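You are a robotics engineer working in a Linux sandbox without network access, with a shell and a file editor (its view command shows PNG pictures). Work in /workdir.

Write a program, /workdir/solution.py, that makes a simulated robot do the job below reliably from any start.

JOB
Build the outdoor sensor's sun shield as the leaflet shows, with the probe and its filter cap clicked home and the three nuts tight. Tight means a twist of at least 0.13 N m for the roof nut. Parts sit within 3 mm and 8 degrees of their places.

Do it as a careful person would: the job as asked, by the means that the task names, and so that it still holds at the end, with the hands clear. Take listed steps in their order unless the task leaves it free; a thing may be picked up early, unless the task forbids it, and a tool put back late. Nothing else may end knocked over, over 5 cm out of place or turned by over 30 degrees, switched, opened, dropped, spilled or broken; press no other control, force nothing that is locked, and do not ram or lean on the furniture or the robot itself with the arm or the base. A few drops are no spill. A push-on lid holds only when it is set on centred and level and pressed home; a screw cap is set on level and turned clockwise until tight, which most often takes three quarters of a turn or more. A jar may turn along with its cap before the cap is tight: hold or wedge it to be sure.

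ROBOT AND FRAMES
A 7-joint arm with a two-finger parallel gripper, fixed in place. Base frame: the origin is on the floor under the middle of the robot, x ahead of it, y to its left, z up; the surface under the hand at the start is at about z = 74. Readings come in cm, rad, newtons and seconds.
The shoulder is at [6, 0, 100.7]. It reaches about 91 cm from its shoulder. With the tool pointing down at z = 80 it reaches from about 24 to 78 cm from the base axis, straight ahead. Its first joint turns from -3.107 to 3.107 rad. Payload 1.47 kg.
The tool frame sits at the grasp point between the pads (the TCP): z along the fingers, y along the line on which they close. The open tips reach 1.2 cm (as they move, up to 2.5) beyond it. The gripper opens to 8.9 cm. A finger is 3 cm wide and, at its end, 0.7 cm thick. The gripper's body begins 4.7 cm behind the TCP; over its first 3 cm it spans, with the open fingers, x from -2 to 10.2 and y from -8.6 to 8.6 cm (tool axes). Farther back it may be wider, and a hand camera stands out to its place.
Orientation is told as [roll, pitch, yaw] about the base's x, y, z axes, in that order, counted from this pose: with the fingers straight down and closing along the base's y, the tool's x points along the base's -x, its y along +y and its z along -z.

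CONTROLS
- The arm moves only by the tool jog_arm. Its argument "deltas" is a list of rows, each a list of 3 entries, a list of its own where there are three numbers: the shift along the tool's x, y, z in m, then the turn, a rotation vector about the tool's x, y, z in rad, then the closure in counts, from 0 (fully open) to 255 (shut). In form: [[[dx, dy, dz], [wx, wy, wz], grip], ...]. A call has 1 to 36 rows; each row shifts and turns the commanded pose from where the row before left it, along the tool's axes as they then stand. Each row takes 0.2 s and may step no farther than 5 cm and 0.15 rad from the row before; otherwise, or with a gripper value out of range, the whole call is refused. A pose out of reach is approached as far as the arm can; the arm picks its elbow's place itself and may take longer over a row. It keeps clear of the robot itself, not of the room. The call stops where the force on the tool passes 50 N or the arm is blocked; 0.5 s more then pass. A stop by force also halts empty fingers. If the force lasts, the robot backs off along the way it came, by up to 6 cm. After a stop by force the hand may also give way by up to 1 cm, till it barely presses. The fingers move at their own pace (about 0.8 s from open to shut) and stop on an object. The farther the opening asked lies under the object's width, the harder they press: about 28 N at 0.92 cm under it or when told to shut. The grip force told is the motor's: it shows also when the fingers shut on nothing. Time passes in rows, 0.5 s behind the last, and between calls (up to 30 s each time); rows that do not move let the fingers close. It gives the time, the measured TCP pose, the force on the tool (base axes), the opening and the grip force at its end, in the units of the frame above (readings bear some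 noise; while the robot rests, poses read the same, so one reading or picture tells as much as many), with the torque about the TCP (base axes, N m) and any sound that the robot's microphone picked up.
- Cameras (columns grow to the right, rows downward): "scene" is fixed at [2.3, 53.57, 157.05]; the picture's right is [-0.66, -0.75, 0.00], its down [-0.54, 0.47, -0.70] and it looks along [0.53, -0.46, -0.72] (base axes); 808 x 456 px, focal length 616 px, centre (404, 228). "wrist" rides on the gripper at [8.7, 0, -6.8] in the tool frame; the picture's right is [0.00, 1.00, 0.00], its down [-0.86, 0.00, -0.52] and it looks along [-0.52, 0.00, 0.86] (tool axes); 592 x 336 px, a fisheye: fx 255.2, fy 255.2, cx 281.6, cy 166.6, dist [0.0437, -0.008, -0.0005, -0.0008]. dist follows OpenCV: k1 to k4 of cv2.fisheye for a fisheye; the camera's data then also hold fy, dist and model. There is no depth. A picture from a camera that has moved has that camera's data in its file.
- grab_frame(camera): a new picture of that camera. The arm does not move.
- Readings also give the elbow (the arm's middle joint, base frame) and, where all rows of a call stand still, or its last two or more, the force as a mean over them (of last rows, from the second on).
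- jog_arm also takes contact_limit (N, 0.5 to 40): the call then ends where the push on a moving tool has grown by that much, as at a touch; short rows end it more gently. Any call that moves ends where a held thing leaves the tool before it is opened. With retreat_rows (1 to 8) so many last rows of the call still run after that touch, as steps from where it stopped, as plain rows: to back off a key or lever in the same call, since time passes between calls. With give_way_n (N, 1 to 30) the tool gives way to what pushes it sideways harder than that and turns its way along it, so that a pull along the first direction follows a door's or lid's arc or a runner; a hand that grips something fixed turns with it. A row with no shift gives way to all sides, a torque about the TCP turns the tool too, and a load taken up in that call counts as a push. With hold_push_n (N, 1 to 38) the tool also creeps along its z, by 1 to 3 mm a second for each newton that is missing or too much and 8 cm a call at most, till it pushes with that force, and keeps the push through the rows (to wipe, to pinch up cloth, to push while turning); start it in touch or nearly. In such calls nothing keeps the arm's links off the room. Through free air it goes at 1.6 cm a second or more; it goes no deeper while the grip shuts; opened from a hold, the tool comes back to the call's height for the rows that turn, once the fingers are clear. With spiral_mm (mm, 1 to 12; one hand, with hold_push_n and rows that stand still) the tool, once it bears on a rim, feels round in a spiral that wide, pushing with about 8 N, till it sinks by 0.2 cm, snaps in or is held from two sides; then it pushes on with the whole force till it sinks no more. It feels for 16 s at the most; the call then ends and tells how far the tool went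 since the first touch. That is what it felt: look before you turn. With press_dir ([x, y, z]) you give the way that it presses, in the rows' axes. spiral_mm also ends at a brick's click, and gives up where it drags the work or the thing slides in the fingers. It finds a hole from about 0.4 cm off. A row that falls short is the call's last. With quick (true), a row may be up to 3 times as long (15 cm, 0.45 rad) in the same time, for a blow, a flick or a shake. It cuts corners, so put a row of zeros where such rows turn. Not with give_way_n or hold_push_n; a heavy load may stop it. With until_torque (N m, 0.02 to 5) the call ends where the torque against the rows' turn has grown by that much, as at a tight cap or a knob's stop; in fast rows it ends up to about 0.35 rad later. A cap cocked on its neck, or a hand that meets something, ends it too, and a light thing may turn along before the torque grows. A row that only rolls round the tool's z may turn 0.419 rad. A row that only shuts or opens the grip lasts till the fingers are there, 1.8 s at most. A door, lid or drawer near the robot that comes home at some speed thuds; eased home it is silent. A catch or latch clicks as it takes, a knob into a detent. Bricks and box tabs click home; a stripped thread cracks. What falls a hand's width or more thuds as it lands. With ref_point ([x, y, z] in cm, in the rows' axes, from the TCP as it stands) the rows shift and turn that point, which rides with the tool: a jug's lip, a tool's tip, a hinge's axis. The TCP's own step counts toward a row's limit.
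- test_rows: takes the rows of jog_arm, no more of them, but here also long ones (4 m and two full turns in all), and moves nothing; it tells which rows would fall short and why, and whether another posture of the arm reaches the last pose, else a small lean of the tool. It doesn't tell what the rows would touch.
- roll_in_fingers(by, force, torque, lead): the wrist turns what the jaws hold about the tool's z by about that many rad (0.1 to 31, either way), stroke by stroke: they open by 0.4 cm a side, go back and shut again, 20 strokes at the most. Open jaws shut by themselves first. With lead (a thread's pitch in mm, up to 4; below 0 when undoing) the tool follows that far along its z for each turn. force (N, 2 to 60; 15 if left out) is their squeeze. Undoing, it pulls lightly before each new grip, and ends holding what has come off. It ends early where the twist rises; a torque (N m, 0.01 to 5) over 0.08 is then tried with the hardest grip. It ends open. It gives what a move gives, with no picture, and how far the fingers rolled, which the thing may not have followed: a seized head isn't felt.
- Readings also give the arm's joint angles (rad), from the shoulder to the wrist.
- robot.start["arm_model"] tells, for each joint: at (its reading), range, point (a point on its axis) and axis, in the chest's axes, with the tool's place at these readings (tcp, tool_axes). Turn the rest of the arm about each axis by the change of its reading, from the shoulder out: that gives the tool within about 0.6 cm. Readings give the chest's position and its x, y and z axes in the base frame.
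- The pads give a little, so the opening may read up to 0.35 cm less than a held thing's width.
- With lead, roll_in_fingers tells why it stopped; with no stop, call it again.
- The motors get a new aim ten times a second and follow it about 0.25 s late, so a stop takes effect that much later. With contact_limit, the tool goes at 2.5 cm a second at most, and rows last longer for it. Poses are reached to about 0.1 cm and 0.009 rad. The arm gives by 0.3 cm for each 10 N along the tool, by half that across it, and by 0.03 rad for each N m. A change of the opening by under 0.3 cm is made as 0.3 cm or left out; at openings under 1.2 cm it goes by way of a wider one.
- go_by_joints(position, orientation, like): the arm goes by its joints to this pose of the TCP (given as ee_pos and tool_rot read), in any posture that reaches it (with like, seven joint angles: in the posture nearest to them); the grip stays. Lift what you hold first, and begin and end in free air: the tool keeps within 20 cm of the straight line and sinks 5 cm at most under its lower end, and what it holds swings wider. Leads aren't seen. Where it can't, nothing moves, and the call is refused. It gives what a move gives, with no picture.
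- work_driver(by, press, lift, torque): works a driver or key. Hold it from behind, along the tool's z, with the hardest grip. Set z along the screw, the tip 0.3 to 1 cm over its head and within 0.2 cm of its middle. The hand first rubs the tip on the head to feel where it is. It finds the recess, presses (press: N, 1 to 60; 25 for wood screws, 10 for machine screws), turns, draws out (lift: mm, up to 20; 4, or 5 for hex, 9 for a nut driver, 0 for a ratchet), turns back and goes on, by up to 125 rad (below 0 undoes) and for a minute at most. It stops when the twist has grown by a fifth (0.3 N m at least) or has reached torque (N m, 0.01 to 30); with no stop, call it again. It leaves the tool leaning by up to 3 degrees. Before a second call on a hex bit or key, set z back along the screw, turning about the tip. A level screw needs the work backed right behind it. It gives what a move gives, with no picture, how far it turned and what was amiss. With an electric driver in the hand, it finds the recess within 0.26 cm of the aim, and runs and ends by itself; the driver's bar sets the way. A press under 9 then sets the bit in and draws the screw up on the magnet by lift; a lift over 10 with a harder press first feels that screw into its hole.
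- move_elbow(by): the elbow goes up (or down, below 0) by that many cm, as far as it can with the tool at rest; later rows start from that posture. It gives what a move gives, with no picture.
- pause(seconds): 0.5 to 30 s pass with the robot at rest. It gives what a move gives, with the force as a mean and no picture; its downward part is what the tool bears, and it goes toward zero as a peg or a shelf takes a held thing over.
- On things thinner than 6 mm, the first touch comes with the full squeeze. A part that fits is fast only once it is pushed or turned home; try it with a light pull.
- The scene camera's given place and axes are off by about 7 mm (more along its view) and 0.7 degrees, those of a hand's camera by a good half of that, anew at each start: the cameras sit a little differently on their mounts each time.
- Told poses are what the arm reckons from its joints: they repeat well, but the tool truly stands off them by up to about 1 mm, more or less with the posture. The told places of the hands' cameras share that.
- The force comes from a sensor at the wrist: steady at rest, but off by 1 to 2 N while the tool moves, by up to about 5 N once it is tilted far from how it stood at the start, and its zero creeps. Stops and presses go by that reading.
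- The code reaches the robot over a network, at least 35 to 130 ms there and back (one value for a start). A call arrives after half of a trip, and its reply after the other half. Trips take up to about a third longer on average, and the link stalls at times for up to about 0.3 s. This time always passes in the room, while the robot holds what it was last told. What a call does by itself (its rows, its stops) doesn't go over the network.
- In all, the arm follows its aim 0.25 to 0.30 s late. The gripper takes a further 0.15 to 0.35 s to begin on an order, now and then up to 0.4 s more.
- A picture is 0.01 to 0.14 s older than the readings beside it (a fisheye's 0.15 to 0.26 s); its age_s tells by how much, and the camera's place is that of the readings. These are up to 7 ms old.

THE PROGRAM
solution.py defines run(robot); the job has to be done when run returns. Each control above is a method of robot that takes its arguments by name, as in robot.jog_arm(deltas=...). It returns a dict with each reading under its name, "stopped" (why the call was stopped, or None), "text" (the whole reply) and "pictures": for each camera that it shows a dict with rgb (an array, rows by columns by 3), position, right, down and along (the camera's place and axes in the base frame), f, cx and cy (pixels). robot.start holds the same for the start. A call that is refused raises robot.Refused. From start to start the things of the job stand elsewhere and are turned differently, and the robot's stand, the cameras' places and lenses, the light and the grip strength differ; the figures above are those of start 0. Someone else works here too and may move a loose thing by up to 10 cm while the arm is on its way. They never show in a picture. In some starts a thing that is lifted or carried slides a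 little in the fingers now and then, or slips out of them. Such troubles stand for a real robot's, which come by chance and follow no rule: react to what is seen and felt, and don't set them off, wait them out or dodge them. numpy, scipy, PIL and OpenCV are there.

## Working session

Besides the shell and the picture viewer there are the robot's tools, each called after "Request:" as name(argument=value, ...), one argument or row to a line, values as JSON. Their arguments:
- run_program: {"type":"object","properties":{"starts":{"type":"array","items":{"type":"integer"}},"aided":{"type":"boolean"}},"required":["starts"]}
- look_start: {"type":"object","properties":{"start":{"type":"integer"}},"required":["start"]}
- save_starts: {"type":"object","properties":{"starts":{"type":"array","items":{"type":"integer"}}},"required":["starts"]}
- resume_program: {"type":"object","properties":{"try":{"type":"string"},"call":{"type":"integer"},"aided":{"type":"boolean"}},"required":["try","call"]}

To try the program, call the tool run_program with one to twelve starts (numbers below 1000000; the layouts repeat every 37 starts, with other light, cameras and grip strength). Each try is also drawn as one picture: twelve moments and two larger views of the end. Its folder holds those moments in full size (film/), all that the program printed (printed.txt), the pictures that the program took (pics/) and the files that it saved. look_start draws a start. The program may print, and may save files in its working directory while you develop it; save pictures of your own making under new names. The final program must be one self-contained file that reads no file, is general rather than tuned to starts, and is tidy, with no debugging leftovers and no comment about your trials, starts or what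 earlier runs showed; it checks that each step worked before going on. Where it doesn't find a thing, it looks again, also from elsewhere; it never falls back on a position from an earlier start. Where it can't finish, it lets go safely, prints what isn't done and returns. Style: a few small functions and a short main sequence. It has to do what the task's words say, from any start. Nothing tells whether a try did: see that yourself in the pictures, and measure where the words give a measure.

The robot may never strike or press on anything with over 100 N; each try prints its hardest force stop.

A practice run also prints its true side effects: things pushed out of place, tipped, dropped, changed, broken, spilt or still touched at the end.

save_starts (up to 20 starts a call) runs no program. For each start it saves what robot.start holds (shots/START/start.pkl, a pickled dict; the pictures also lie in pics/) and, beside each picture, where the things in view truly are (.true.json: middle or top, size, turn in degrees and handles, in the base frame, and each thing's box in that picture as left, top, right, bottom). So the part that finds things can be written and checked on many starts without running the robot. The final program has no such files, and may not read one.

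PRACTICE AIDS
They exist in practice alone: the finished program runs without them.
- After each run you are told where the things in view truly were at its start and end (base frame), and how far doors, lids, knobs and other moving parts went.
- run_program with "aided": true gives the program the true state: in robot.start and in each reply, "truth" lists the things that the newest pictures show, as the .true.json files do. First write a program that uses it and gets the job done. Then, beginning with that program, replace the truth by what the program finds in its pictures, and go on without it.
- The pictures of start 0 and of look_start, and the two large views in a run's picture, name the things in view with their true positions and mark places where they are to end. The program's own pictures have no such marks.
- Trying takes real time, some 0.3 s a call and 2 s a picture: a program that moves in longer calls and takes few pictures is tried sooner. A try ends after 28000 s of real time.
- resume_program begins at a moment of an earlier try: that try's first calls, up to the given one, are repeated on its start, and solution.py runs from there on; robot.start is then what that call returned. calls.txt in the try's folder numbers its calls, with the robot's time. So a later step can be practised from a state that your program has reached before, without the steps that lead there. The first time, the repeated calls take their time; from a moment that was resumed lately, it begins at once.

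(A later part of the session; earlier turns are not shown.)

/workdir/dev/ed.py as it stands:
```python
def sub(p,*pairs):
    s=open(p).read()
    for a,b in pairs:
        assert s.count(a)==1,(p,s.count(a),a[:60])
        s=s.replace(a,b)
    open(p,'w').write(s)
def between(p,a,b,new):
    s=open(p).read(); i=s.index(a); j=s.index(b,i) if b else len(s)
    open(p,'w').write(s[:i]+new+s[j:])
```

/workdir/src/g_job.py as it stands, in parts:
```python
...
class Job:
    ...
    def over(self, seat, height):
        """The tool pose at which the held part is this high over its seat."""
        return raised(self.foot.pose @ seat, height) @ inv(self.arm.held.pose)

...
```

```bash
cd /workdir; python3 dev/mk.py final; python3 -m pyflakes solution.py 2>&1 | head; awk 'length>120{print FILENAME": "FNR}' solution.py; grep -nE "note|open\(|pickle|truth" solution.py; timeout 300 python3 dev/dry.py 27 | tail -3; cp solution.py old/final031.py
```

```text
run 31 1591 lines, longest 121
python3.13: No module named pyflakes
solution.py: 730
27 513 0 44s put[-60.   0.] put[-60.  25.] put[240.  35.] put[60. 15.] put[180. -25.] put[240.  60.] (no nut)
```

```bash
cd /workdir && awk 'length>120{print FILENAME": "FNR": "length}' solution.py src/*.py; sed -n 725,735p solution.py; wc -l solution.py
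```

```text
solution.py: 730: 121
src/d_arm.py: 71: 121
src/g_job.py: 182: 218
    def stretch(self, tool):
        """How far the wrist is from the shoulder at this pose."""
        return norm(tool[:3, 3] - 24.7 * tool[:3, 2] - self.points[1])

    def solve(self, goal, seed=None):
        """Joint angles for the goal with the elbow bent, or None: near the seed, else with the wrist not turned over."""
        if self.stretch(goal) > 73:
            return None
        if seed is not None:
            limits = self.limits + (0.05, -0.05)
            limits[3, 0] = 0.6
1590 solution.py
```

```bash
cd /workdir && sed -n 178,186p src/g_job.py && python3 - <<'E'
import sys
sys.path.insert(0,'dev')
from ed import sub
sub('src/d_arm.py',('"""Joint angles for the goal with the elbow bent, or None: near the seed, else with the wrist not turned over."""','"""Joint angles for the goal, elbow bent, or None: near the seed, else with the wrist not turned over."""'))
E
python3 dev/mk.py final; awk 'length>120{print FILENAME": "FNR": "length}' solution.py; python3 -m py_compile solution.py; cp solution.py old/final031.py; wc -l solution.py; python3 -m pyflakes solution.py 2>/dev/null
```

```text
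        axes = np.kron(np.eye(2), steady.pose[:3, :3]) * snug
        fit([view], [([steady], axes @ axes.T)], (), (4, 3, 2, 1.5, 1.5))
        fit([view], [([slid], loose)], (), (12, 9, 6, 4, 2, 1.5, 1.5))
        part = slid if agreement([view], slid, []) > agreement([view], steady, []) + 0.15 else steady
        note('held', part is slid, *[w for p in (steady, slid) for w in (agreement([view], p, []), (inv(arm.pose @ arm.held.pose) @ p.pose)[:3, 3], np.arccos(min(1, p.axis @ (arm.pose @ arm.held.pose)[:3, 2])) / DEG)])
        if kind == 'cap':
            find_mouth(view, part)
        arm.held.pose = inv(arm.pose) @ part.pose
        return part
run 31 1591 lines, longest 120
1590 solution.py
```

Request:
run_program(
  starts=[1000,1003,1006,1009,1012,1015,1018,1021,1024,1027,1030,1033],
  aided=false,
)

```text
start 1000: the program ran to its end; ended at 1541 s after 645 calls; force stops 0; side effects: none; picture: runs/031_start1000/film.png
truly, at the start (base frame, cm): shield foot middle [55.7, -4.1, 82.9], turned -90.0 degrees; louvre ring middle [52.7, 15.9, 76.2], turned -76.0 degrees; louvre ring middle [52.7, 29.6, 76.2], turned -122.0 degrees; louvre ring middle [66.2, 15.9, 76.2], turned -49.0 degrees; louvre ring middle [52.7, -24.1, 76.2], turned -99.0 degrees; louvre ring middle [52.7, -37.8, 76.2], turned -63.0 degrees; louvre ring middle [66.2, 29.6, 76.2], turned -138.0 degrees; shut louvre middle [66.2, -37.8, 76.2], turned -70.0 degrees; roof sleeve middle [49.2, 5.9, 75.9], turned -90.0 degrees; roof sleeve middle [54.2, 5.9, 75.9], turned -90.0 degrees; roof sleeve middle [59.2, 5.9, 75.9], turned -90.0 degrees; shield roof middle [66.2, -24.1, 76.2], turned -107.0 degrees; sensor probe middle [65.7, -14.1, 78.3], turned -90.0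 degrees; filter cap middle [68.0, -2.8, 75.8], turned -5.0 degrees; roof nut middle [49.2, -14.1, 76.1], turned -90.0 degrees; roof nut middle [54.2, -14.1, 76.1], turned -90.0 degrees
truly, at the end (base frame, cm): shield foot middle [55.7, -4.2, 82.9], turned -90.0 degrees; louvre ring middle [55.7, -4.1, 79.6], turned -90.0 degrees; louvre ring middle [55.7, -4.2, 82.8], turned 149.0 degrees; louvre ring middle [55.8, -4.1, 81.2], turned -90.0 degrees; louvre ring middle [55.7, -4.1, 78.0], turned -90.0 degrees; louvre ring middle [55.6, -4.1, 84.4], turned -90.0 degrees; louvre ring middle [55.6, -4.1, 86.0], turned 150.0 degrees; shield roof middle [55.7, -4.1, 90.2], turned -90.0 degrees; roof nut middle [54.1, -7.0, 91.3], turned 77.0 degrees; roof nut middle [59.0, -4.1, 91.3], turned 22.0 degrees; roof nut middle [54.1, -1.4, 91.3], turned -82.0 degrees; sun shield board middle [61.7, -4.1, 75.1], turned -90.0 degrees; sun shield leaflet middle [89.5, -4.0, 87.3], turned -91.0 degrees
ring: it is not where it was; looking again
The sun shield is built.

start 1003: the program ran to its end; ended at 1612 s after 707 calls; force stops 0; side effects: none; picture: runs/031_start1003/film.png
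truly, at the start (base frame, cm): shield foot middle [57.0, -10.0, 82.9], turned -90.0 degrees; louvre ring middle [54.0, 10.0, 76.2], turned -76.0 degrees; louvre ring middle [54.0, 23.7, 76.2], turned -122.0 degrees; louvre ring middle [67.5, 10.0, 76.2], turned -49.0 degrees; louvre ring middle [54.0, -30.0, 76.2], turned -99.0 degrees; louvre ring middle [54.0, -43.7, 76.2], turned -63.0 degrees; louvre ring middle [67.5, 23.7, 76.2], turned -138.0 degrees; shut louvre middle [67.5, -43.7, 76.2], turned -70.0 degrees; roof sleeve middle [50.5, 0.0, 75.9], turned -90.0 degrees; roof sleeve middle [48.2, -15.5, 75.9], turned 67.0 degrees; roof sleeve middle [60.5, 0.0, 75.9], turned -90.0 degrees; shield roof middle [67.5, -30.0, 76.2], turned -107.0 degrees; sensor probe middle [67.0, -20.0, 78.3], turned -90.0 degrees; filter cap middle [71.6, -10.6, 75.8], turned 71.0 degrees; roof nut middle [46.2, -5.6, 75.1], turned -102.0 degrees; roof nut middle [55.5, -20.0, 76.1], turned -90.0 degrees
truly, at the end (base frame, cm): shield foot middle [56.9, -10.1, 82.9], turned -91.0 degrees; louvre ring middle [56.8, -10.1, 78.0], turned -91.0 degrees; louvre ring middle [56.9, -10.1, 82.8], turned 149.0 degrees; louvre ring middle [57.0, -10.1, 81.2], turned -91.0 degrees; louvre ring middle [57.0, -10.2, 79.6], turned -91.0 degrees; louvre ring middle [56.9, -10.1, 84.4], turned -91.0 degrees; louvre ring middle [56.9, -10.2, 86.0], turned 149.0 degrees; shut louvre middle [56.9, -10.2, 87.6], turned 149.0 degrees; shield roof middle [56.9, -10.1, 90.2], turned -90.0 degrees; roof nut middle [55.2, -12.9, 91.3], turned -175.0 degrees; roof nut middle [60.2, -10.2, 91.3], turned 24.0 degrees; roof nut middle [55.4, -7.3, 91.2], turned 169.0 degrees; sun shield board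 middle [63.0, -10.0, 75.1], turned -90.0 degrees; sun shield leaflet middle [90.0, -10.0, 87.3], turned -90.0 degrees
The sun shield is built.

start 1006: the program ran to its end; ended at 1917 s after 927 calls; force stops 0; side effects: none; picture: runs/031_start1006/film.png
truly, at the start (base frame, cm): shield foot middle [61.0, -19.5, 82.9], turned -90.0 degrees; louvre ring middle [58.1, 0.5, 76.2], turned -76.0 degrees; louvre ring middle [58.1, 14.2, 76.2], turned -122.0 degrees; louvre ring middle [71.6, 0.5, 76.2], turned -49.0 degrees; louvre ring middle [58.0, -39.5, 76.2], turned -99.0 degrees; louvre ring middle [58.0, -53.2, 76.2], turned -63.0 degrees; louvre ring middle [71.6, 14.2, 76.2], turned -138.0 degrees; shut louvre middle [71.5, -53.2, 76.2], turned -70.0 degrees; roof sleeve middle [51.4, -13.9, 75.9], turned 13.0 degrees; roof sleeve middle [59.6, -9.5, 75.9], turned -90.0 degrees; roof sleeve middle [64.6, -9.5, 75.9], turned -90.0 degrees; shield roof middle [71.5, -39.5, 76.2], turned -107.0 degrees; sensor probe middle [71.0, -29.5, 78.3], turned -90.0 degrees; filter cap middle [81.4, -21.2, 75.8], turned -9.0 degrees; roof nut middle [54.5, -29.5, 76.1], turned -90.0 degrees; roof nut middle [59.5, -29.5, 76.1], turned -90.0 degrees
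truly, at the end (base frame, cm): shield foot middle [60.8, -19.7, 82.9], turned -90.0 degrees; louvre ring middle [60.8, -19.7, 79.6], turned -91.0 degrees; louvre ring middle [60.8, -19.8, 82.8], turned 150.0 degrees; louvre ring middle [60.8, -19.7, 81.2], turned -90.0 degrees; louvre ring middle [60.7, -19.7, 78.0], turned -90.0 degrees; louvre ring middle [60.9, -19.8, 84.4], turned 30.0 degrees; louvre ring middle [60.9, -19.8, 86.0], turned 150.0 degrees; shield roof middle [60.8, -19.8, 90.2], turned -90.0 degrees; roof nut middle [59.2, -22.5, 91.3], turned 74.0 degrees; roof nut middle [64.1, -19.7, 91.3], turned 37.0 degrees; roof nut middle [59.2, -16.9, 91.3], turned -45.0 degrees; sun shield board middle [67.0, -19.5, 75.1], turned -90.0 degrees; sun shield leaflet middle [95.0, -20.0, 87.3], turned -90.0 degrees
ring: it is not where it was; looking again
The sun shield is built.

start 1009: the program ran to its end; ended at 1575 s after 712 calls; force stops 0; side effects: none; picture: runs/031_start1009/film.png
truly, at the start (base frame, cm): shield foot middle [57.0, -10.0, 82.9], turned -90.0 degrees; louvre ring middle [54.0, 10.0, 76.2], turned -76.0 degrees; louvre ring middle [54.0, 23.7, 76.2], turned -122.0 degrees; louvre ring middle [67.5, 10.0, 76.2], turned -49.0 degrees; louvre ring middle [54.0, -30.0, 76.2], turned -99.0 degrees; louvre ring middle [54.0, -43.7, 76.2], turned -63.0 degrees; louvre ring middle [67.5, 23.7, 76.2], turned -138.0 degrees; shut louvre middle [67.5, -43.7, 76.2], turned -70.0 degrees; roof sleeve middle [50.5, 0.0, 75.9], turned -90.0 degrees; roof sleeve middle [55.5, 0.0, 75.9], turned -90.0 degrees; roof sleeve middle [60.5, 0.0, 75.9], turned -90.0 degrees; shield roof middle [67.5, -30.0,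 76.2], turned -107.0 degrees; sensor probe middle [67.0, -20.0, 78.3], turned -90.0 degrees; filter cap middle [65.0, -15.4, 75.8], turned -93.0 degrees; roof nut middle [46.1, -18.2, 75.1], turned -2.0 degrees; roof nut middle [55.5, -20.0, 76.1], turned -90.0 degrees
truly, at the end (base frame, cm): shield foot middle [56.9, -10.2, 82.9], turned -93.0 degrees; louvre ring middle [56.9, -10.2, 79.6], turned -94.0 degrees; louvre ring middle [56.9, -10.3, 82.8], turned 146.0 degrees; louvre ring middle [56.9, -10.2, 81.2], turned -93.0 degrees; louvre ring middle [56.9, -10.2, 78.0], turned -94.0 degrees; louvre ring middle [56.9, -10.3, 84.4], turned -93.0 degrees; louvre ring middle [56.9, -10.3, 86.0], turned 147.0 degrees; shield roof middle [56.9, -10.3, 90.2], turned -93.0 degrees; roof nut middle [55.1, -13.0, 91.3], turned 110.0 degrees; roof nut middle [60.1, -10.4, 91.3], turned 14.0 degrees; roof nut middle [55.4, -7.3, 91.3], turned -93.0 degrees; sun shield board middle [63.0, -10.0, 75.1], turned -90.0 degrees; sun shield leaflet middle [90.0, -10.0, 87.3], turned -90.0 degrees
cap: the fingers did not close on it; looking again
The sun shield is built.

start 1012: the program ran to its end; ended at 1691 s after 719 calls; force stops 0; side effects: none; picture: runs/031_start1012/film.png
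truly, at the start (base frame, cm): shield foot middle [57.0, -10.0, 82.9], turned -90.0 degrees; louvre ring middle [54.0, 10.0, 76.2], turned -76.0 degrees; louvre ring middle [54.0, 23.7, 76.2], turned -122.0 degrees; louvre ring middle [67.5, 10.0, 76.2], turned -49.0 degrees; louvre ring middle [54.0, -30.0, 76.2], turned -99.0 degrees; louvre ring middle [54.0, -43.7, 76.2], turned -63.0 degrees; louvre ring middle [67.5, 23.7, 76.2], turned -138.0 degrees; shut louvre middle [76.6, -44.6, 76.2], turned 88.0 degrees; roof sleeve middle [45.2, -8.7, 74.6], turned -95.0 degrees; roof sleeve middle [55.5, 0.0, 75.9], turned -90.0 degrees; roof sleeve middle [46.3, -2.6, 74.9], turned 158.0 degrees; shield roof middle [67.5, -30.0, 76.2], turned -107.0 degrees; sensor probe middle [67.0, -20.0, 78.3], turned -90.0 degrees; filter cap middle [76.6, -9.4, 75.8], turned 78.0 degrees; roof nut middle [50.5, -20.0, 76.1], turned -90.0 degrees; roof nut middle [55.5, -20.0, 76.1], turned -90.0 degrees
truly, at the end (base frame, cm): shield foot middle [57.0, -10.0, 82.9], turned -90.0 degrees; louvre ring middle [57.0, -10.1, 78.0], turned -91.0 degrees; louvre ring middle [56.9, -10.1, 81.2], turned 150.0 degrees; louvre ring middle [56.9, -10.0, 79.6], turned -90.0 degrees; louvre ring middle [56.9, -10.1, 86.0], turned 150.0 degrees; louvre ring middle [57.0, -10.0, 82.8], turned -91.0 degrees; louvre ring middle [57.0, -10.1, 84.4], turned 150.0 degrees; shield roof middle [56.9, -10.1, 90.2], turned -91.0 degrees; roof nut middle [55.3, -12.8, 91.3], turned -19.0 degrees; roof nut middle [60.2, -10.1, 91.3], turned 14.0 degrees; roof nut middle [55.4, -7.2, 91.3], turned -94.0 degrees; sun shield board middle [63.0, -10.0, 75.1], turned -90.0 degrees; sun shield leaflet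 middle [90.0, -10.0, 87.3], turned -90.0 degrees
ring: the fingers met something; looking again
The sun shield is built.

start 1015: the program ran to its end; ended at 1619 s after 733 calls; force stops 0; side effects: none; picture: runs/031_start1015/film.png
truly, at the start (base frame, cm): shield foot middle [39.5, -47.7, 82.9], turned -135.0 degrees; louvre ring middle [51.5, -31.4, 76.2], turned -121.0 degrees; louvre ring middle [61.2, -21.7, 76.2], turned -167.0 degrees; louvre ring middle [61.1, -41.0, 76.2], turned -94.0 degrees; louvre ring middle [23.3, -59.7, 76.2], turned -144.0 degrees; louvre ring middle [13.6, -69.4, 76.2], turned -108.0 degrees; louvre ring middle [70.8, -31.3, 76.2], turned 177.0 degrees; shut louvre middle [23.1, -78.9, 76.2], turned -115.0 degrees; roof sleeve middle [32.3, -37.2, 74.6], turned 38.0 degrees; roof sleeve middle [45.5, -39.6, 75.9], turned -135.0 degrees; roof sleeve middle [49.1, -43.1, 75.9], turned -135.0 degrees; shield roof middle [32.8, -69.2, 76.2], turned -152.0 degrees; sensor probe middle [39.5, -61.8, 78.3], turned -135.0 degrees; filter cap middle [41.0, -75.3, 75.8], turned 10.0 degrees; roof nut middle [29.5, -45.1, 76.1], turned -165.0 degrees; roof nut middle [31.4, -53.7, 76.1], turned -135.0 degrees
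truly, at the end (base frame, cm): shield foot middle [39.4, -47.9, 82.9], turned -139.0 degrees; louvre ring middle [39.4, -47.9, 79.6], turned -139.0 degrees; louvre ring middle [39.4, -47.9, 82.8], turned 102.0 degrees; louvre ring middle [39.4, -47.9, 81.2], turned -138.0 degrees; louvre ring middle [39.4, -47.9, 78.0], turned -139.0 degrees; louvre ring middle [39.4, -48.0, 84.4], turned -138.0 degrees; louvre ring middle [39.4, -48.0, 86.0], turned 102.0 degrees; shut louvre middle [39.4, -48.0, 87.6], turned -138.0 degrees; shield roof middle [39.4, -47.9, 90.2], turned 103.0 degrees; roof nut middle [41.6, -50.4, 91.3], turned 28.0 degrees; roof nut middle [36.2, -48.6, 91.3], turned 25.0 degrees; roof nut middle [40.5, -44.8, 91.3], turned 2.0 degrees; sun shield board middle [43.8, -51.9, 75.1], turned -135.0 degrees; sun shield leaflet middle [63.6, -70.7, 87.3], turned -135.0 degrees
The sun shield is built.

start 1018: the program ran to its end; ended at 686 s after 257 calls; force stops 0; side effects: none; picture: runs/031_start1018/film.png
truly, at the start (base frame, cm): shield foot middle [62.0, -15.0, 82.9], turned -90.0 degrees; louvre ring middle [59.0, 5.0, 76.2], turned -76.0 degrees; louvre ring middle [59.0, 18.7, 76.2], turned -122.0 degrees; louvre ring middle [72.5, 5.0, 76.2], turned -49.0 degrees; louvre ring middle [59.0, -35.0, 76.2], turned -99.0 degrees; louvre ring middle [59.0, -48.7, 76.2], turned -63.0 degrees; louvre ring middle [72.5, 18.7, 76.2], turned -138.0 degrees; shut louvre middle [72.5, -48.7, 76.2], turned -70.0 degrees; roof sleeve middle [55.5, -5.0, 75.9], turned -90.0 degrees; roof sleeve middle [60.5, -5.0, 75.9], turned -90.0 degrees; roof sleeve middle [65.5, -5.0, 75.9], turned -90.0 degrees; shield roof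 middle [72.5, -35.0, 76.2], turned -107.0 degrees; sensor probe middle [72.0, -25.0, 78.3], turned -90.0 degrees; filter cap middle [71.6, -20.5, 75.8], turned 64.0 degrees; roof nut middle [55.5, -25.0, 76.1], turned -90.0 degrees; roof nut middle [51.1, -23.9, 75.1], turned -6.0 degrees
truly, at the end (base frame, cm): shield foot middle [62.0, -15.0, 82.9], turned -90.0 degrees; louvre ring middle [59.0, 5.0, 76.2], turned -76.0 degrees; louvre ring middle [59.0, 18.7, 76.2], turned -122.0 degrees; louvre ring middle [72.5, 5.0, 76.2], turned -49.0 degrees; louvre ring middle [59.0, -35.0, 76.2], turned -99.0 degrees; louvre ring middle [59.0, -48.7, 76.2], turned -63.0 degrees; louvre ring middle [72.5, 18.7, 76.2], turned -138.0 degrees; shut louvre middle [72.5, -48.7, 76.2], turned -70.0 degrees; roof sleeve middle [55.5, -5.0, 75.9], turned -90.0 degrees; roof sleeve middle [60.5, -5.0, 75.9], turned -90.0 degrees; roof sleeve middle [65.5, -5.0, 75.9], turned -90.0 degrees; shield roof middle [72.5, -35.0, 76.2], turned -107.0 degrees; sensor probe middle [62.0, -15.0, 80.1], turned -106.0 degrees; filter cap middle [69.0, -24.6, 75.8], turned 31.0 degrees; roof nut middle [55.5, -25.0, 76.1], turned -90.0 degrees; roof nut middle [51.1, -23.9, 75.1], turned -6.0 degrees
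cap: it slipped out of the fingers; looking again
cap: the fingers cannot get at it; looking again
cap: the fingers cannot get at it; looking again
cap: the fingers cannot get at it; looking again
cap: the fingers cannot get at it; looking again
cap: the fingers cannot get at it; looking again
cap: the fingers cannot get at it; looking again
cap: the fingers cannot get at it; looking again
cap: the fingers cannot get at it; looking again
cap: the fingers cannot get at it; looking again
cap: the fingers cannot get at it; looking again
Stopped, as the cap could not be fitted. Not fitted: cap, ring, ring, ring, ring, ring, ring, shut louvre, sleeve, sleeve, sleeve, roof, nut, nut, nut

start 1021: the program ran to its end; ended at 1531 s after 680 calls; force stops 0; side effects: none; picture: runs/031_start1021/film.png
truly, at the start (base frame, cm): shield foot middle [62.0, -5.0, 82.9], turned -90.0 degrees; louvre ring middle [59.0, 15.0, 76.2], turned -76.0 degrees; louvre ring middle [59.0, 28.7, 76.2], turned -122.0 degrees; louvre ring middle [72.5, 15.0, 76.2], turned -49.0 degrees; louvre ring middle [59.0, -25.0, 76.2], turned -99.0 degrees; louvre ring middle [59.0, -38.7, 76.2], turned -63.0 degrees; louvre ring middle [72.5, 28.7, 76.2], turned -138.0 degrees; shut louvre middle [72.5, -38.7, 76.2], turned -70.0 degrees; roof sleeve middle [49.7, 0.6, 74.6], turned 94.0 degrees; roof sleeve middle [60.5, 5.0, 75.9], turned -90.0 degrees; roof sleeve middle [65.5, 5.0, 75.9], turned -90.0 degrees; shield roof middle [72.5, -25.0, 76.2], turned -107.0 degrees; sensor probe middle [72.0, -15.0, 78.3], turned -90.0 degrees; filter cap middle [80.9, -6.8, 75.8], turned -137.0 degrees; roof nut middle [55.5, -15.0, 76.1], turned -90.0 degrees; roof nut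 middle [51.2, -13.0, 75.1], turned 61.0 degrees
truly, at the end (base frame, cm): shield foot middle [61.9, -5.3, 82.9], turned -92.0 degrees; louvre ring middle [62.0, -5.3, 79.6], turned 148.0 degrees; louvre ring middle [61.9, -5.3, 82.8], turned 147.0 degrees; louvre ring middle [62.0, -5.4, 81.2], turned -92.0 degrees; louvre ring middle [61.9, -5.4, 78.0], turned -93.0 degrees; louvre ring middle [62.0, -5.4, 84.4], turned -93.0 degrees; louvre ring middle [61.9, -5.3, 86.0], turned 148.0 degrees; shield roof middle [61.9, -5.4, 90.2], turned -92.0 degrees; roof nut middle [60.4, -2.4, 91.3], turned 78.0 degrees; roof nut middle [60.2, -8.1, 91.3], turned -149.0 degrees; roof nut middle [65.1, -5.4, 91.3], turned 49.0 degrees; sun shield board middle [68.0, -5.0, 75.1], turned -90.0 degrees; sun shield leaflet middle [95.0, -5.0, 87.3], turned -90.0 degrees
The sun shield is built.

start 1024: the program ran to its end; ended at 1550 s after 676 calls; force stops 0; side effects: none; picture: runs/031_start1024/film.png
truly, at the start (base frame, cm): shield foot middle [57.0, -20.0, 82.9], turned -90.0 degrees; louvre ring middle [54.0, 0.0, 76.2], turned -76.0 degrees; louvre ring middle [54.0, 13.7, 76.2], turned -122.0 degrees; louvre ring middle [67.5, 0.0, 76.2], turned -49.0 degrees; louvre ring middle [54.0, -40.0, 76.2], turned -99.0 degrees; louvre ring middle [54.0, -53.7, 76.2], turned -63.0 degrees; louvre ring middle [67.5, 13.7, 76.2], turned -138.0 degrees; shut louvre middle [67.5, -53.7, 76.2], turned -70.0 degrees; roof sleeve middle [50.5, -10.0, 75.9], turned -90.0 degrees; roof sleeve middle [46.3, -11.5, 74.9], turned 66.0 degrees; roof sleeve middle [60.5, -10.0, 75.9], turned -90.0 degrees; shield roof middle [67.5, -40.0, 76.2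], turned -107.0 degrees; sensor probe middle [67.0, -30.0, 78.3], turned -90.0 degrees; filter cap middle [76.5, -13.0, 75.8], turned 25.0 degrees; roof nut middle [50.5, -30.0, 76.1], turned -90.0 degrees; roof nut middle [55.5, -30.0, 76.1], turned -90.0 degrees
truly, at the end (base frame, cm): shield foot middle [56.8, -20.0, 82.9], turned -91.0 degrees; louvre ring middle [56.8, -20.0, 79.6], turned -90.0 degrees; louvre ring middle [56.8, -20.0, 82.8], turned 148.0 degrees; louvre ring middle [56.8, -20.0, 81.2], turned -91.0 degrees; louvre ring middle [56.8, -20.1, 78.0], turned -90.0 degrees; louvre ring middle [56.8, -20.1, 84.4], turned -91.0 degrees; louvre ring middle [56.8, -20.1, 86.0], turned 149.0 degrees; shut louvre middle [56.8, -20.1, 87.6], turned 149.0 degrees; shield roof middle [56.8, -20.1, 90.2], turned -91.0 degrees; roof nut middle [55.2, -22.8, 91.3], turned -14.0 degrees; roof nut middle [60.1, -20.1, 91.3], turned 6.0 degrees; roof nut middle [55.3, -17.2, 91.3], turned -55.0 degrees; sun shield board middle [63.0, -20.0, 75.1], turned -90.0 degrees; sun shield leaflet middle [90.0, -20.0, 87.3], turned -90.0 degrees
The sun shield is built.

start 1027: the program ran to its end; ended at 1798 s after 801 calls; force stops 0; side effects: none; picture: runs/031_start1027/film.png
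truly, at the start (base frame, cm): shield foot middle [61.4, -6.2, 82.9], turned -91.0 degrees; louvre ring middle [58.7, 13.8, 76.2], turned -77.0 degrees; louvre ring middle [58.9, 27.5, 76.2], turned -123.0 degrees; louvre ring middle [72.2, 13.6, 76.2], turned -50.0 degrees; louvre ring middle [58.1, -26.2, 76.2], turned -100.0 degrees; louvre ring middle [58.0, -39.9, 76.2], turned -64.0 degrees; louvre ring middle [72.3, 27.3, 76.2], turned -139.0 degrees; shut louvre middle [79.1, -42.6, 76.2], turned 179.0 degrees; roof sleeve middle [55.0, 3.9, 75.9], turned -91.0 degrees; roof sleeve middle [60.0, 3.8, 75.9], turned -91.0 degrees; roof sleeve middle [65.0, 3.7, 75.9], turned -91.0 degrees; shield roof middle [71.6, -26.4, 76.2], turned -108.0 degrees; sensor probe middle [71.3, -16.3, 78.3], turned -91.0 degrees; filter cap middle [76.1, -3.0, 75.8], turned 155.0 degrees; roof nut middle [54.8, -16.1, 76.1], turned -91.0 degrees; roof nut middle [49.6, 4.3, 75.0], turned 70.0 degrees
truly, at the end (base frame, cm): shield foot middle [61.1, -6.3, 82.9], turned -94.0 degrees; louvre ring middle [61.2, -6.3, 78.0], turned -94.0 degrees; louvre ring middle [61.1, -6.4, 82.8], turned 145.0 degrees; louvre ring middle [61.2, -6.4, 81.2], turned -95.0 degrees; louvre ring middle [61.1, -6.4, 79.6], turned -94.0 degrees; louvre ring middle [61.1, -6.4, 84.4], turned -94.0 degrees; louvre ring middle [61.1, -6.4, 86.0], turned 146.0 degrees; shut louvre middle [61.1, -6.3, 87.6], turned 146.0 degrees; shield roof middle [61.1, -6.3, 90.2], turned -94.0 degrees; roof nut middle [59.7, -3.4, 91.3], turned -43.0 degrees; roof nut middle [59.3, -9.0, 91.3], turned -85.0 degrees; roof nut middle [64.4, -6.5, 91.3], turned 18.0 degrees; sun shield board middle [67.4,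 -6.3, 75.1], turned -91.0 degrees; sun shield leaflet middle [95.0, -5.0, 87.3], turned -90.0 degrees
probe: it slipped out of the fingers; looking again
ring: it is not where it was; looking again
The sun shield is built.

start 1030: the program ran to its end; ended at 1522 s after 634 calls; force stops 0; side effects: none; picture: runs/031_start1030/film.png
truly, at the start (base frame, cm): shield foot middle [57.0, -10.0, 82.9], turned -90.0 degrees; louvre ring middle [54.0, 10.0, 76.2], turned -76.0 degrees; louvre ring middle [54.0, 23.7, 76.2], turned -122.0 degrees; louvre ring middle [67.5, 10.0, 76.2], turned -49.0 degrees; louvre ring middle [54.0, -30.0, 76.2], turned -99.0 degrees; louvre ring middle [54.0, -43.7, 76.2], turned -63.0 degrees; louvre ring middle [67.5, 23.7, 76.2], turned -138.0 degrees; shut louvre middle [67.5, -43.7, 76.2], turned -70.0 degrees; roof sleeve middle [50.5, 0.0, 75.9], turned -90.0 degrees; roof sleeve middle [55.5, 0.0, 75.9], turned -90.0 degrees; roof sleeve middle [60.5, 0.0, 75.9], turned -90.0 degrees; shield roof middle [67.5, -30.0, 76.2], turned -107.0 degrees; sensor probe middle [67.0, -20.0, 78.3], turned -90.0 degrees; filter cap middle [69.3, -15.8, 75.8], turned -136.0 degrees; roof nut middle [50.5, -20.0, 76.1], turned -90.0 degrees; roof nut middle [55.5, -20.0, 76.1], turned -90.0 degrees
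truly, at the end (base frame, cm): shield foot middle [56.9, -10.0, 82.9], turned -91.0 degrees; louvre ring middle [56.9, -10.0, 78.0], turned 149.0 degrees; louvre ring middle [56.9, -9.9, 82.8], turned 149.0 degrees; louvre ring middle [56.8, -10.0, 81.2], turned -91.0 degrees; louvre ring middle [56.9, -10.0, 79.6], turned -91.0 degrees; louvre ring middle [56.9, -10.0, 84.4], turned -91.0 degrees; louvre ring middle [57.0, -10.1, 86.0], turned 149.0 degrees; shield roof middle [56.9, -10.0, 90.2], turned -91.0 degrees; roof nut middle [55.3, -12.8, 91.3], turned -13.0 degrees; roof nut middle [60.2, -10.0, 91.3], turned 25.0 degrees; roof nut middle [55.3, -7.2, 91.3], turned -87.0 degrees; sun shield board middle [63.0, -10.0, 75.1], turned -90.0 degrees; sun shield leaflet middle [90.0, -10.0, 87.3], turned -90.0 degrees
The sun shield is built.

start 1033: the program ran to its end; ended at 1602 s after 680 calls; force stops 0; side effects: none; picture: runs/031_start1033/film.png
truly, at the start (base frame, cm): shield foot middle [56.2, -3.6, 82.9], turned -90.0 degrees; louvre ring middle [53.1, 16.4, 76.2], turned -76.0 degrees; louvre ring middle [53.1, 30.1, 76.2], turned -122.0 degrees; louvre ring middle [66.6, 16.4, 76.2], turned -49.0 degrees; louvre ring middle [53.2, -23.6, 76.2], turned -99.0 degrees; louvre ring middle [53.2, -37.3, 76.2], turned -63.0 degrees; louvre ring middle [76.2, 31.7, 76.2], turned 9.0 degrees; shut louvre middle [66.7, -37.3, 76.2], turned -70.0 degrees; roof sleeve middle [49.6, 6.4, 75.9], turned -90.0 degrees; roof sleeve middle [46.2, 1.2, 75.9], turned 96.0 degrees; roof sleeve middle [59.6, 6.4, 75.9], turned -90.0 degrees; shield roof middle [66.7, -23.6, 76.2], turned -107.0 degrees; sensor probe middle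 [66.2, -13.6, 78.3], turned -90.0 degrees; filter cap middle [73.4, -9.6, 75.8], turned -133.0 degrees; roof nut middle [49.7, -13.6, 76.1], turned -90.0 degrees; roof nut middle [54.7, -13.6, 76.1], turned -90.0 degrees
truly, at the end (base frame, cm): shield foot middle [56.0, -3.8, 82.9], turned -92.0 degrees; louvre ring middle [56.0, -3.8, 79.6], turned 147.0 degrees; louvre ring middle [55.9, -3.8, 82.8], turned 148.0 degrees; louvre ring middle [55.9, -3.7, 81.2], turned -91.0 degrees; louvre ring middle [56.0, -3.8, 78.0], turned -91.0 degrees; louvre ring middle [55.9, -3.8, 84.4], turned -92.0 degrees; louvre ring middle [55.9, -3.8, 86.0], turned 148.0 degrees; shield roof middle [55.9, -3.7, 90.2], turned -92.0 degrees; roof nut middle [54.3, -6.6, 91.3], turned 74.0 degrees; roof nut middle [59.2, -3.9, 91.3], turned 21.0 degrees; roof nut middle [54.4, -0.9, 91.3], turned -88.0 degrees; sun shield board middle [62.2, -3.6, 75.1], turned -90.0 degrees; sun shield leaflet middle [90.0, -5.0, 87.3], turned -90.0 degrees
ring: it slipped out of the fingers; looking again
The sun shield is built.
```

```bash
cd /workdir
ls runs/031_start1000 runs/031_start1000/film; ls runs/031_start1000/pics | wc -l; tail -40 runs/031_start1000/calls.txt | cut -c1-260
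```

```text
runs/031_start1000:
calls.txt
film
film.png
pics
printed.txt
solution.py

runs/031_start1000/film:
00_0s.png
01_68s.png
02_117s.png
03_165s.png
04_237s.png
05_343s.png
06_423s.png
07_579s.png
08_799s.png
09_1031s.png
10_1296s.png
11_1541s.png
220
605 1337.8 s go_by_joints
606 1346.8 s jog_arm
607 1346.8 s grab_frame
608 1349.8 s jog_arm
609 1350.9 s jog_arm
610 1351.9 s jog_arm
611 1352.7 s jog_arm
612 1353.5 s jog_arm
613 1354.3 s jog_arm
614 1355.7 s jog_arm
615 1357.1 s jog_arm
616 1358.1 s jog_arm
617 1358.2 s grab_frame
618 1360.8 s jog_arm
619 1364.0 s go_by_joints
620 1367.0 s jog_arm
621 1367.1 s grab_frame
622 1369.9 s jog_arm
623 1370.8 s jog_arm
624 1371.6 s jog_arm
625 1372.4 s jog_arm
626 1373.2 s jog_arm
627 1374.0 s jog_arm
628 1375.7 s jog_arm
629 1377.1 s jog_arm
630 1378.5 s jog_arm
631 1379.5 s jog_arm
632 1380.8 s jog_arm
633 1382.8 s jog_arm
634 1433.7 s roll_in_fingers
635 1484.6 s roll_in_fingers
636 1529.9 s roll_in_fingers
637 1530.9 s jog_arm
638 1532.1 s jog_arm
639 1532.9 s jog_arm
640 1533.7 s jog_arm
641 1535.1 s jog_arm
642 1538.1 s jog_arm
643 1538.2 s grab_frame
644 1540.9 s jog_arm
```

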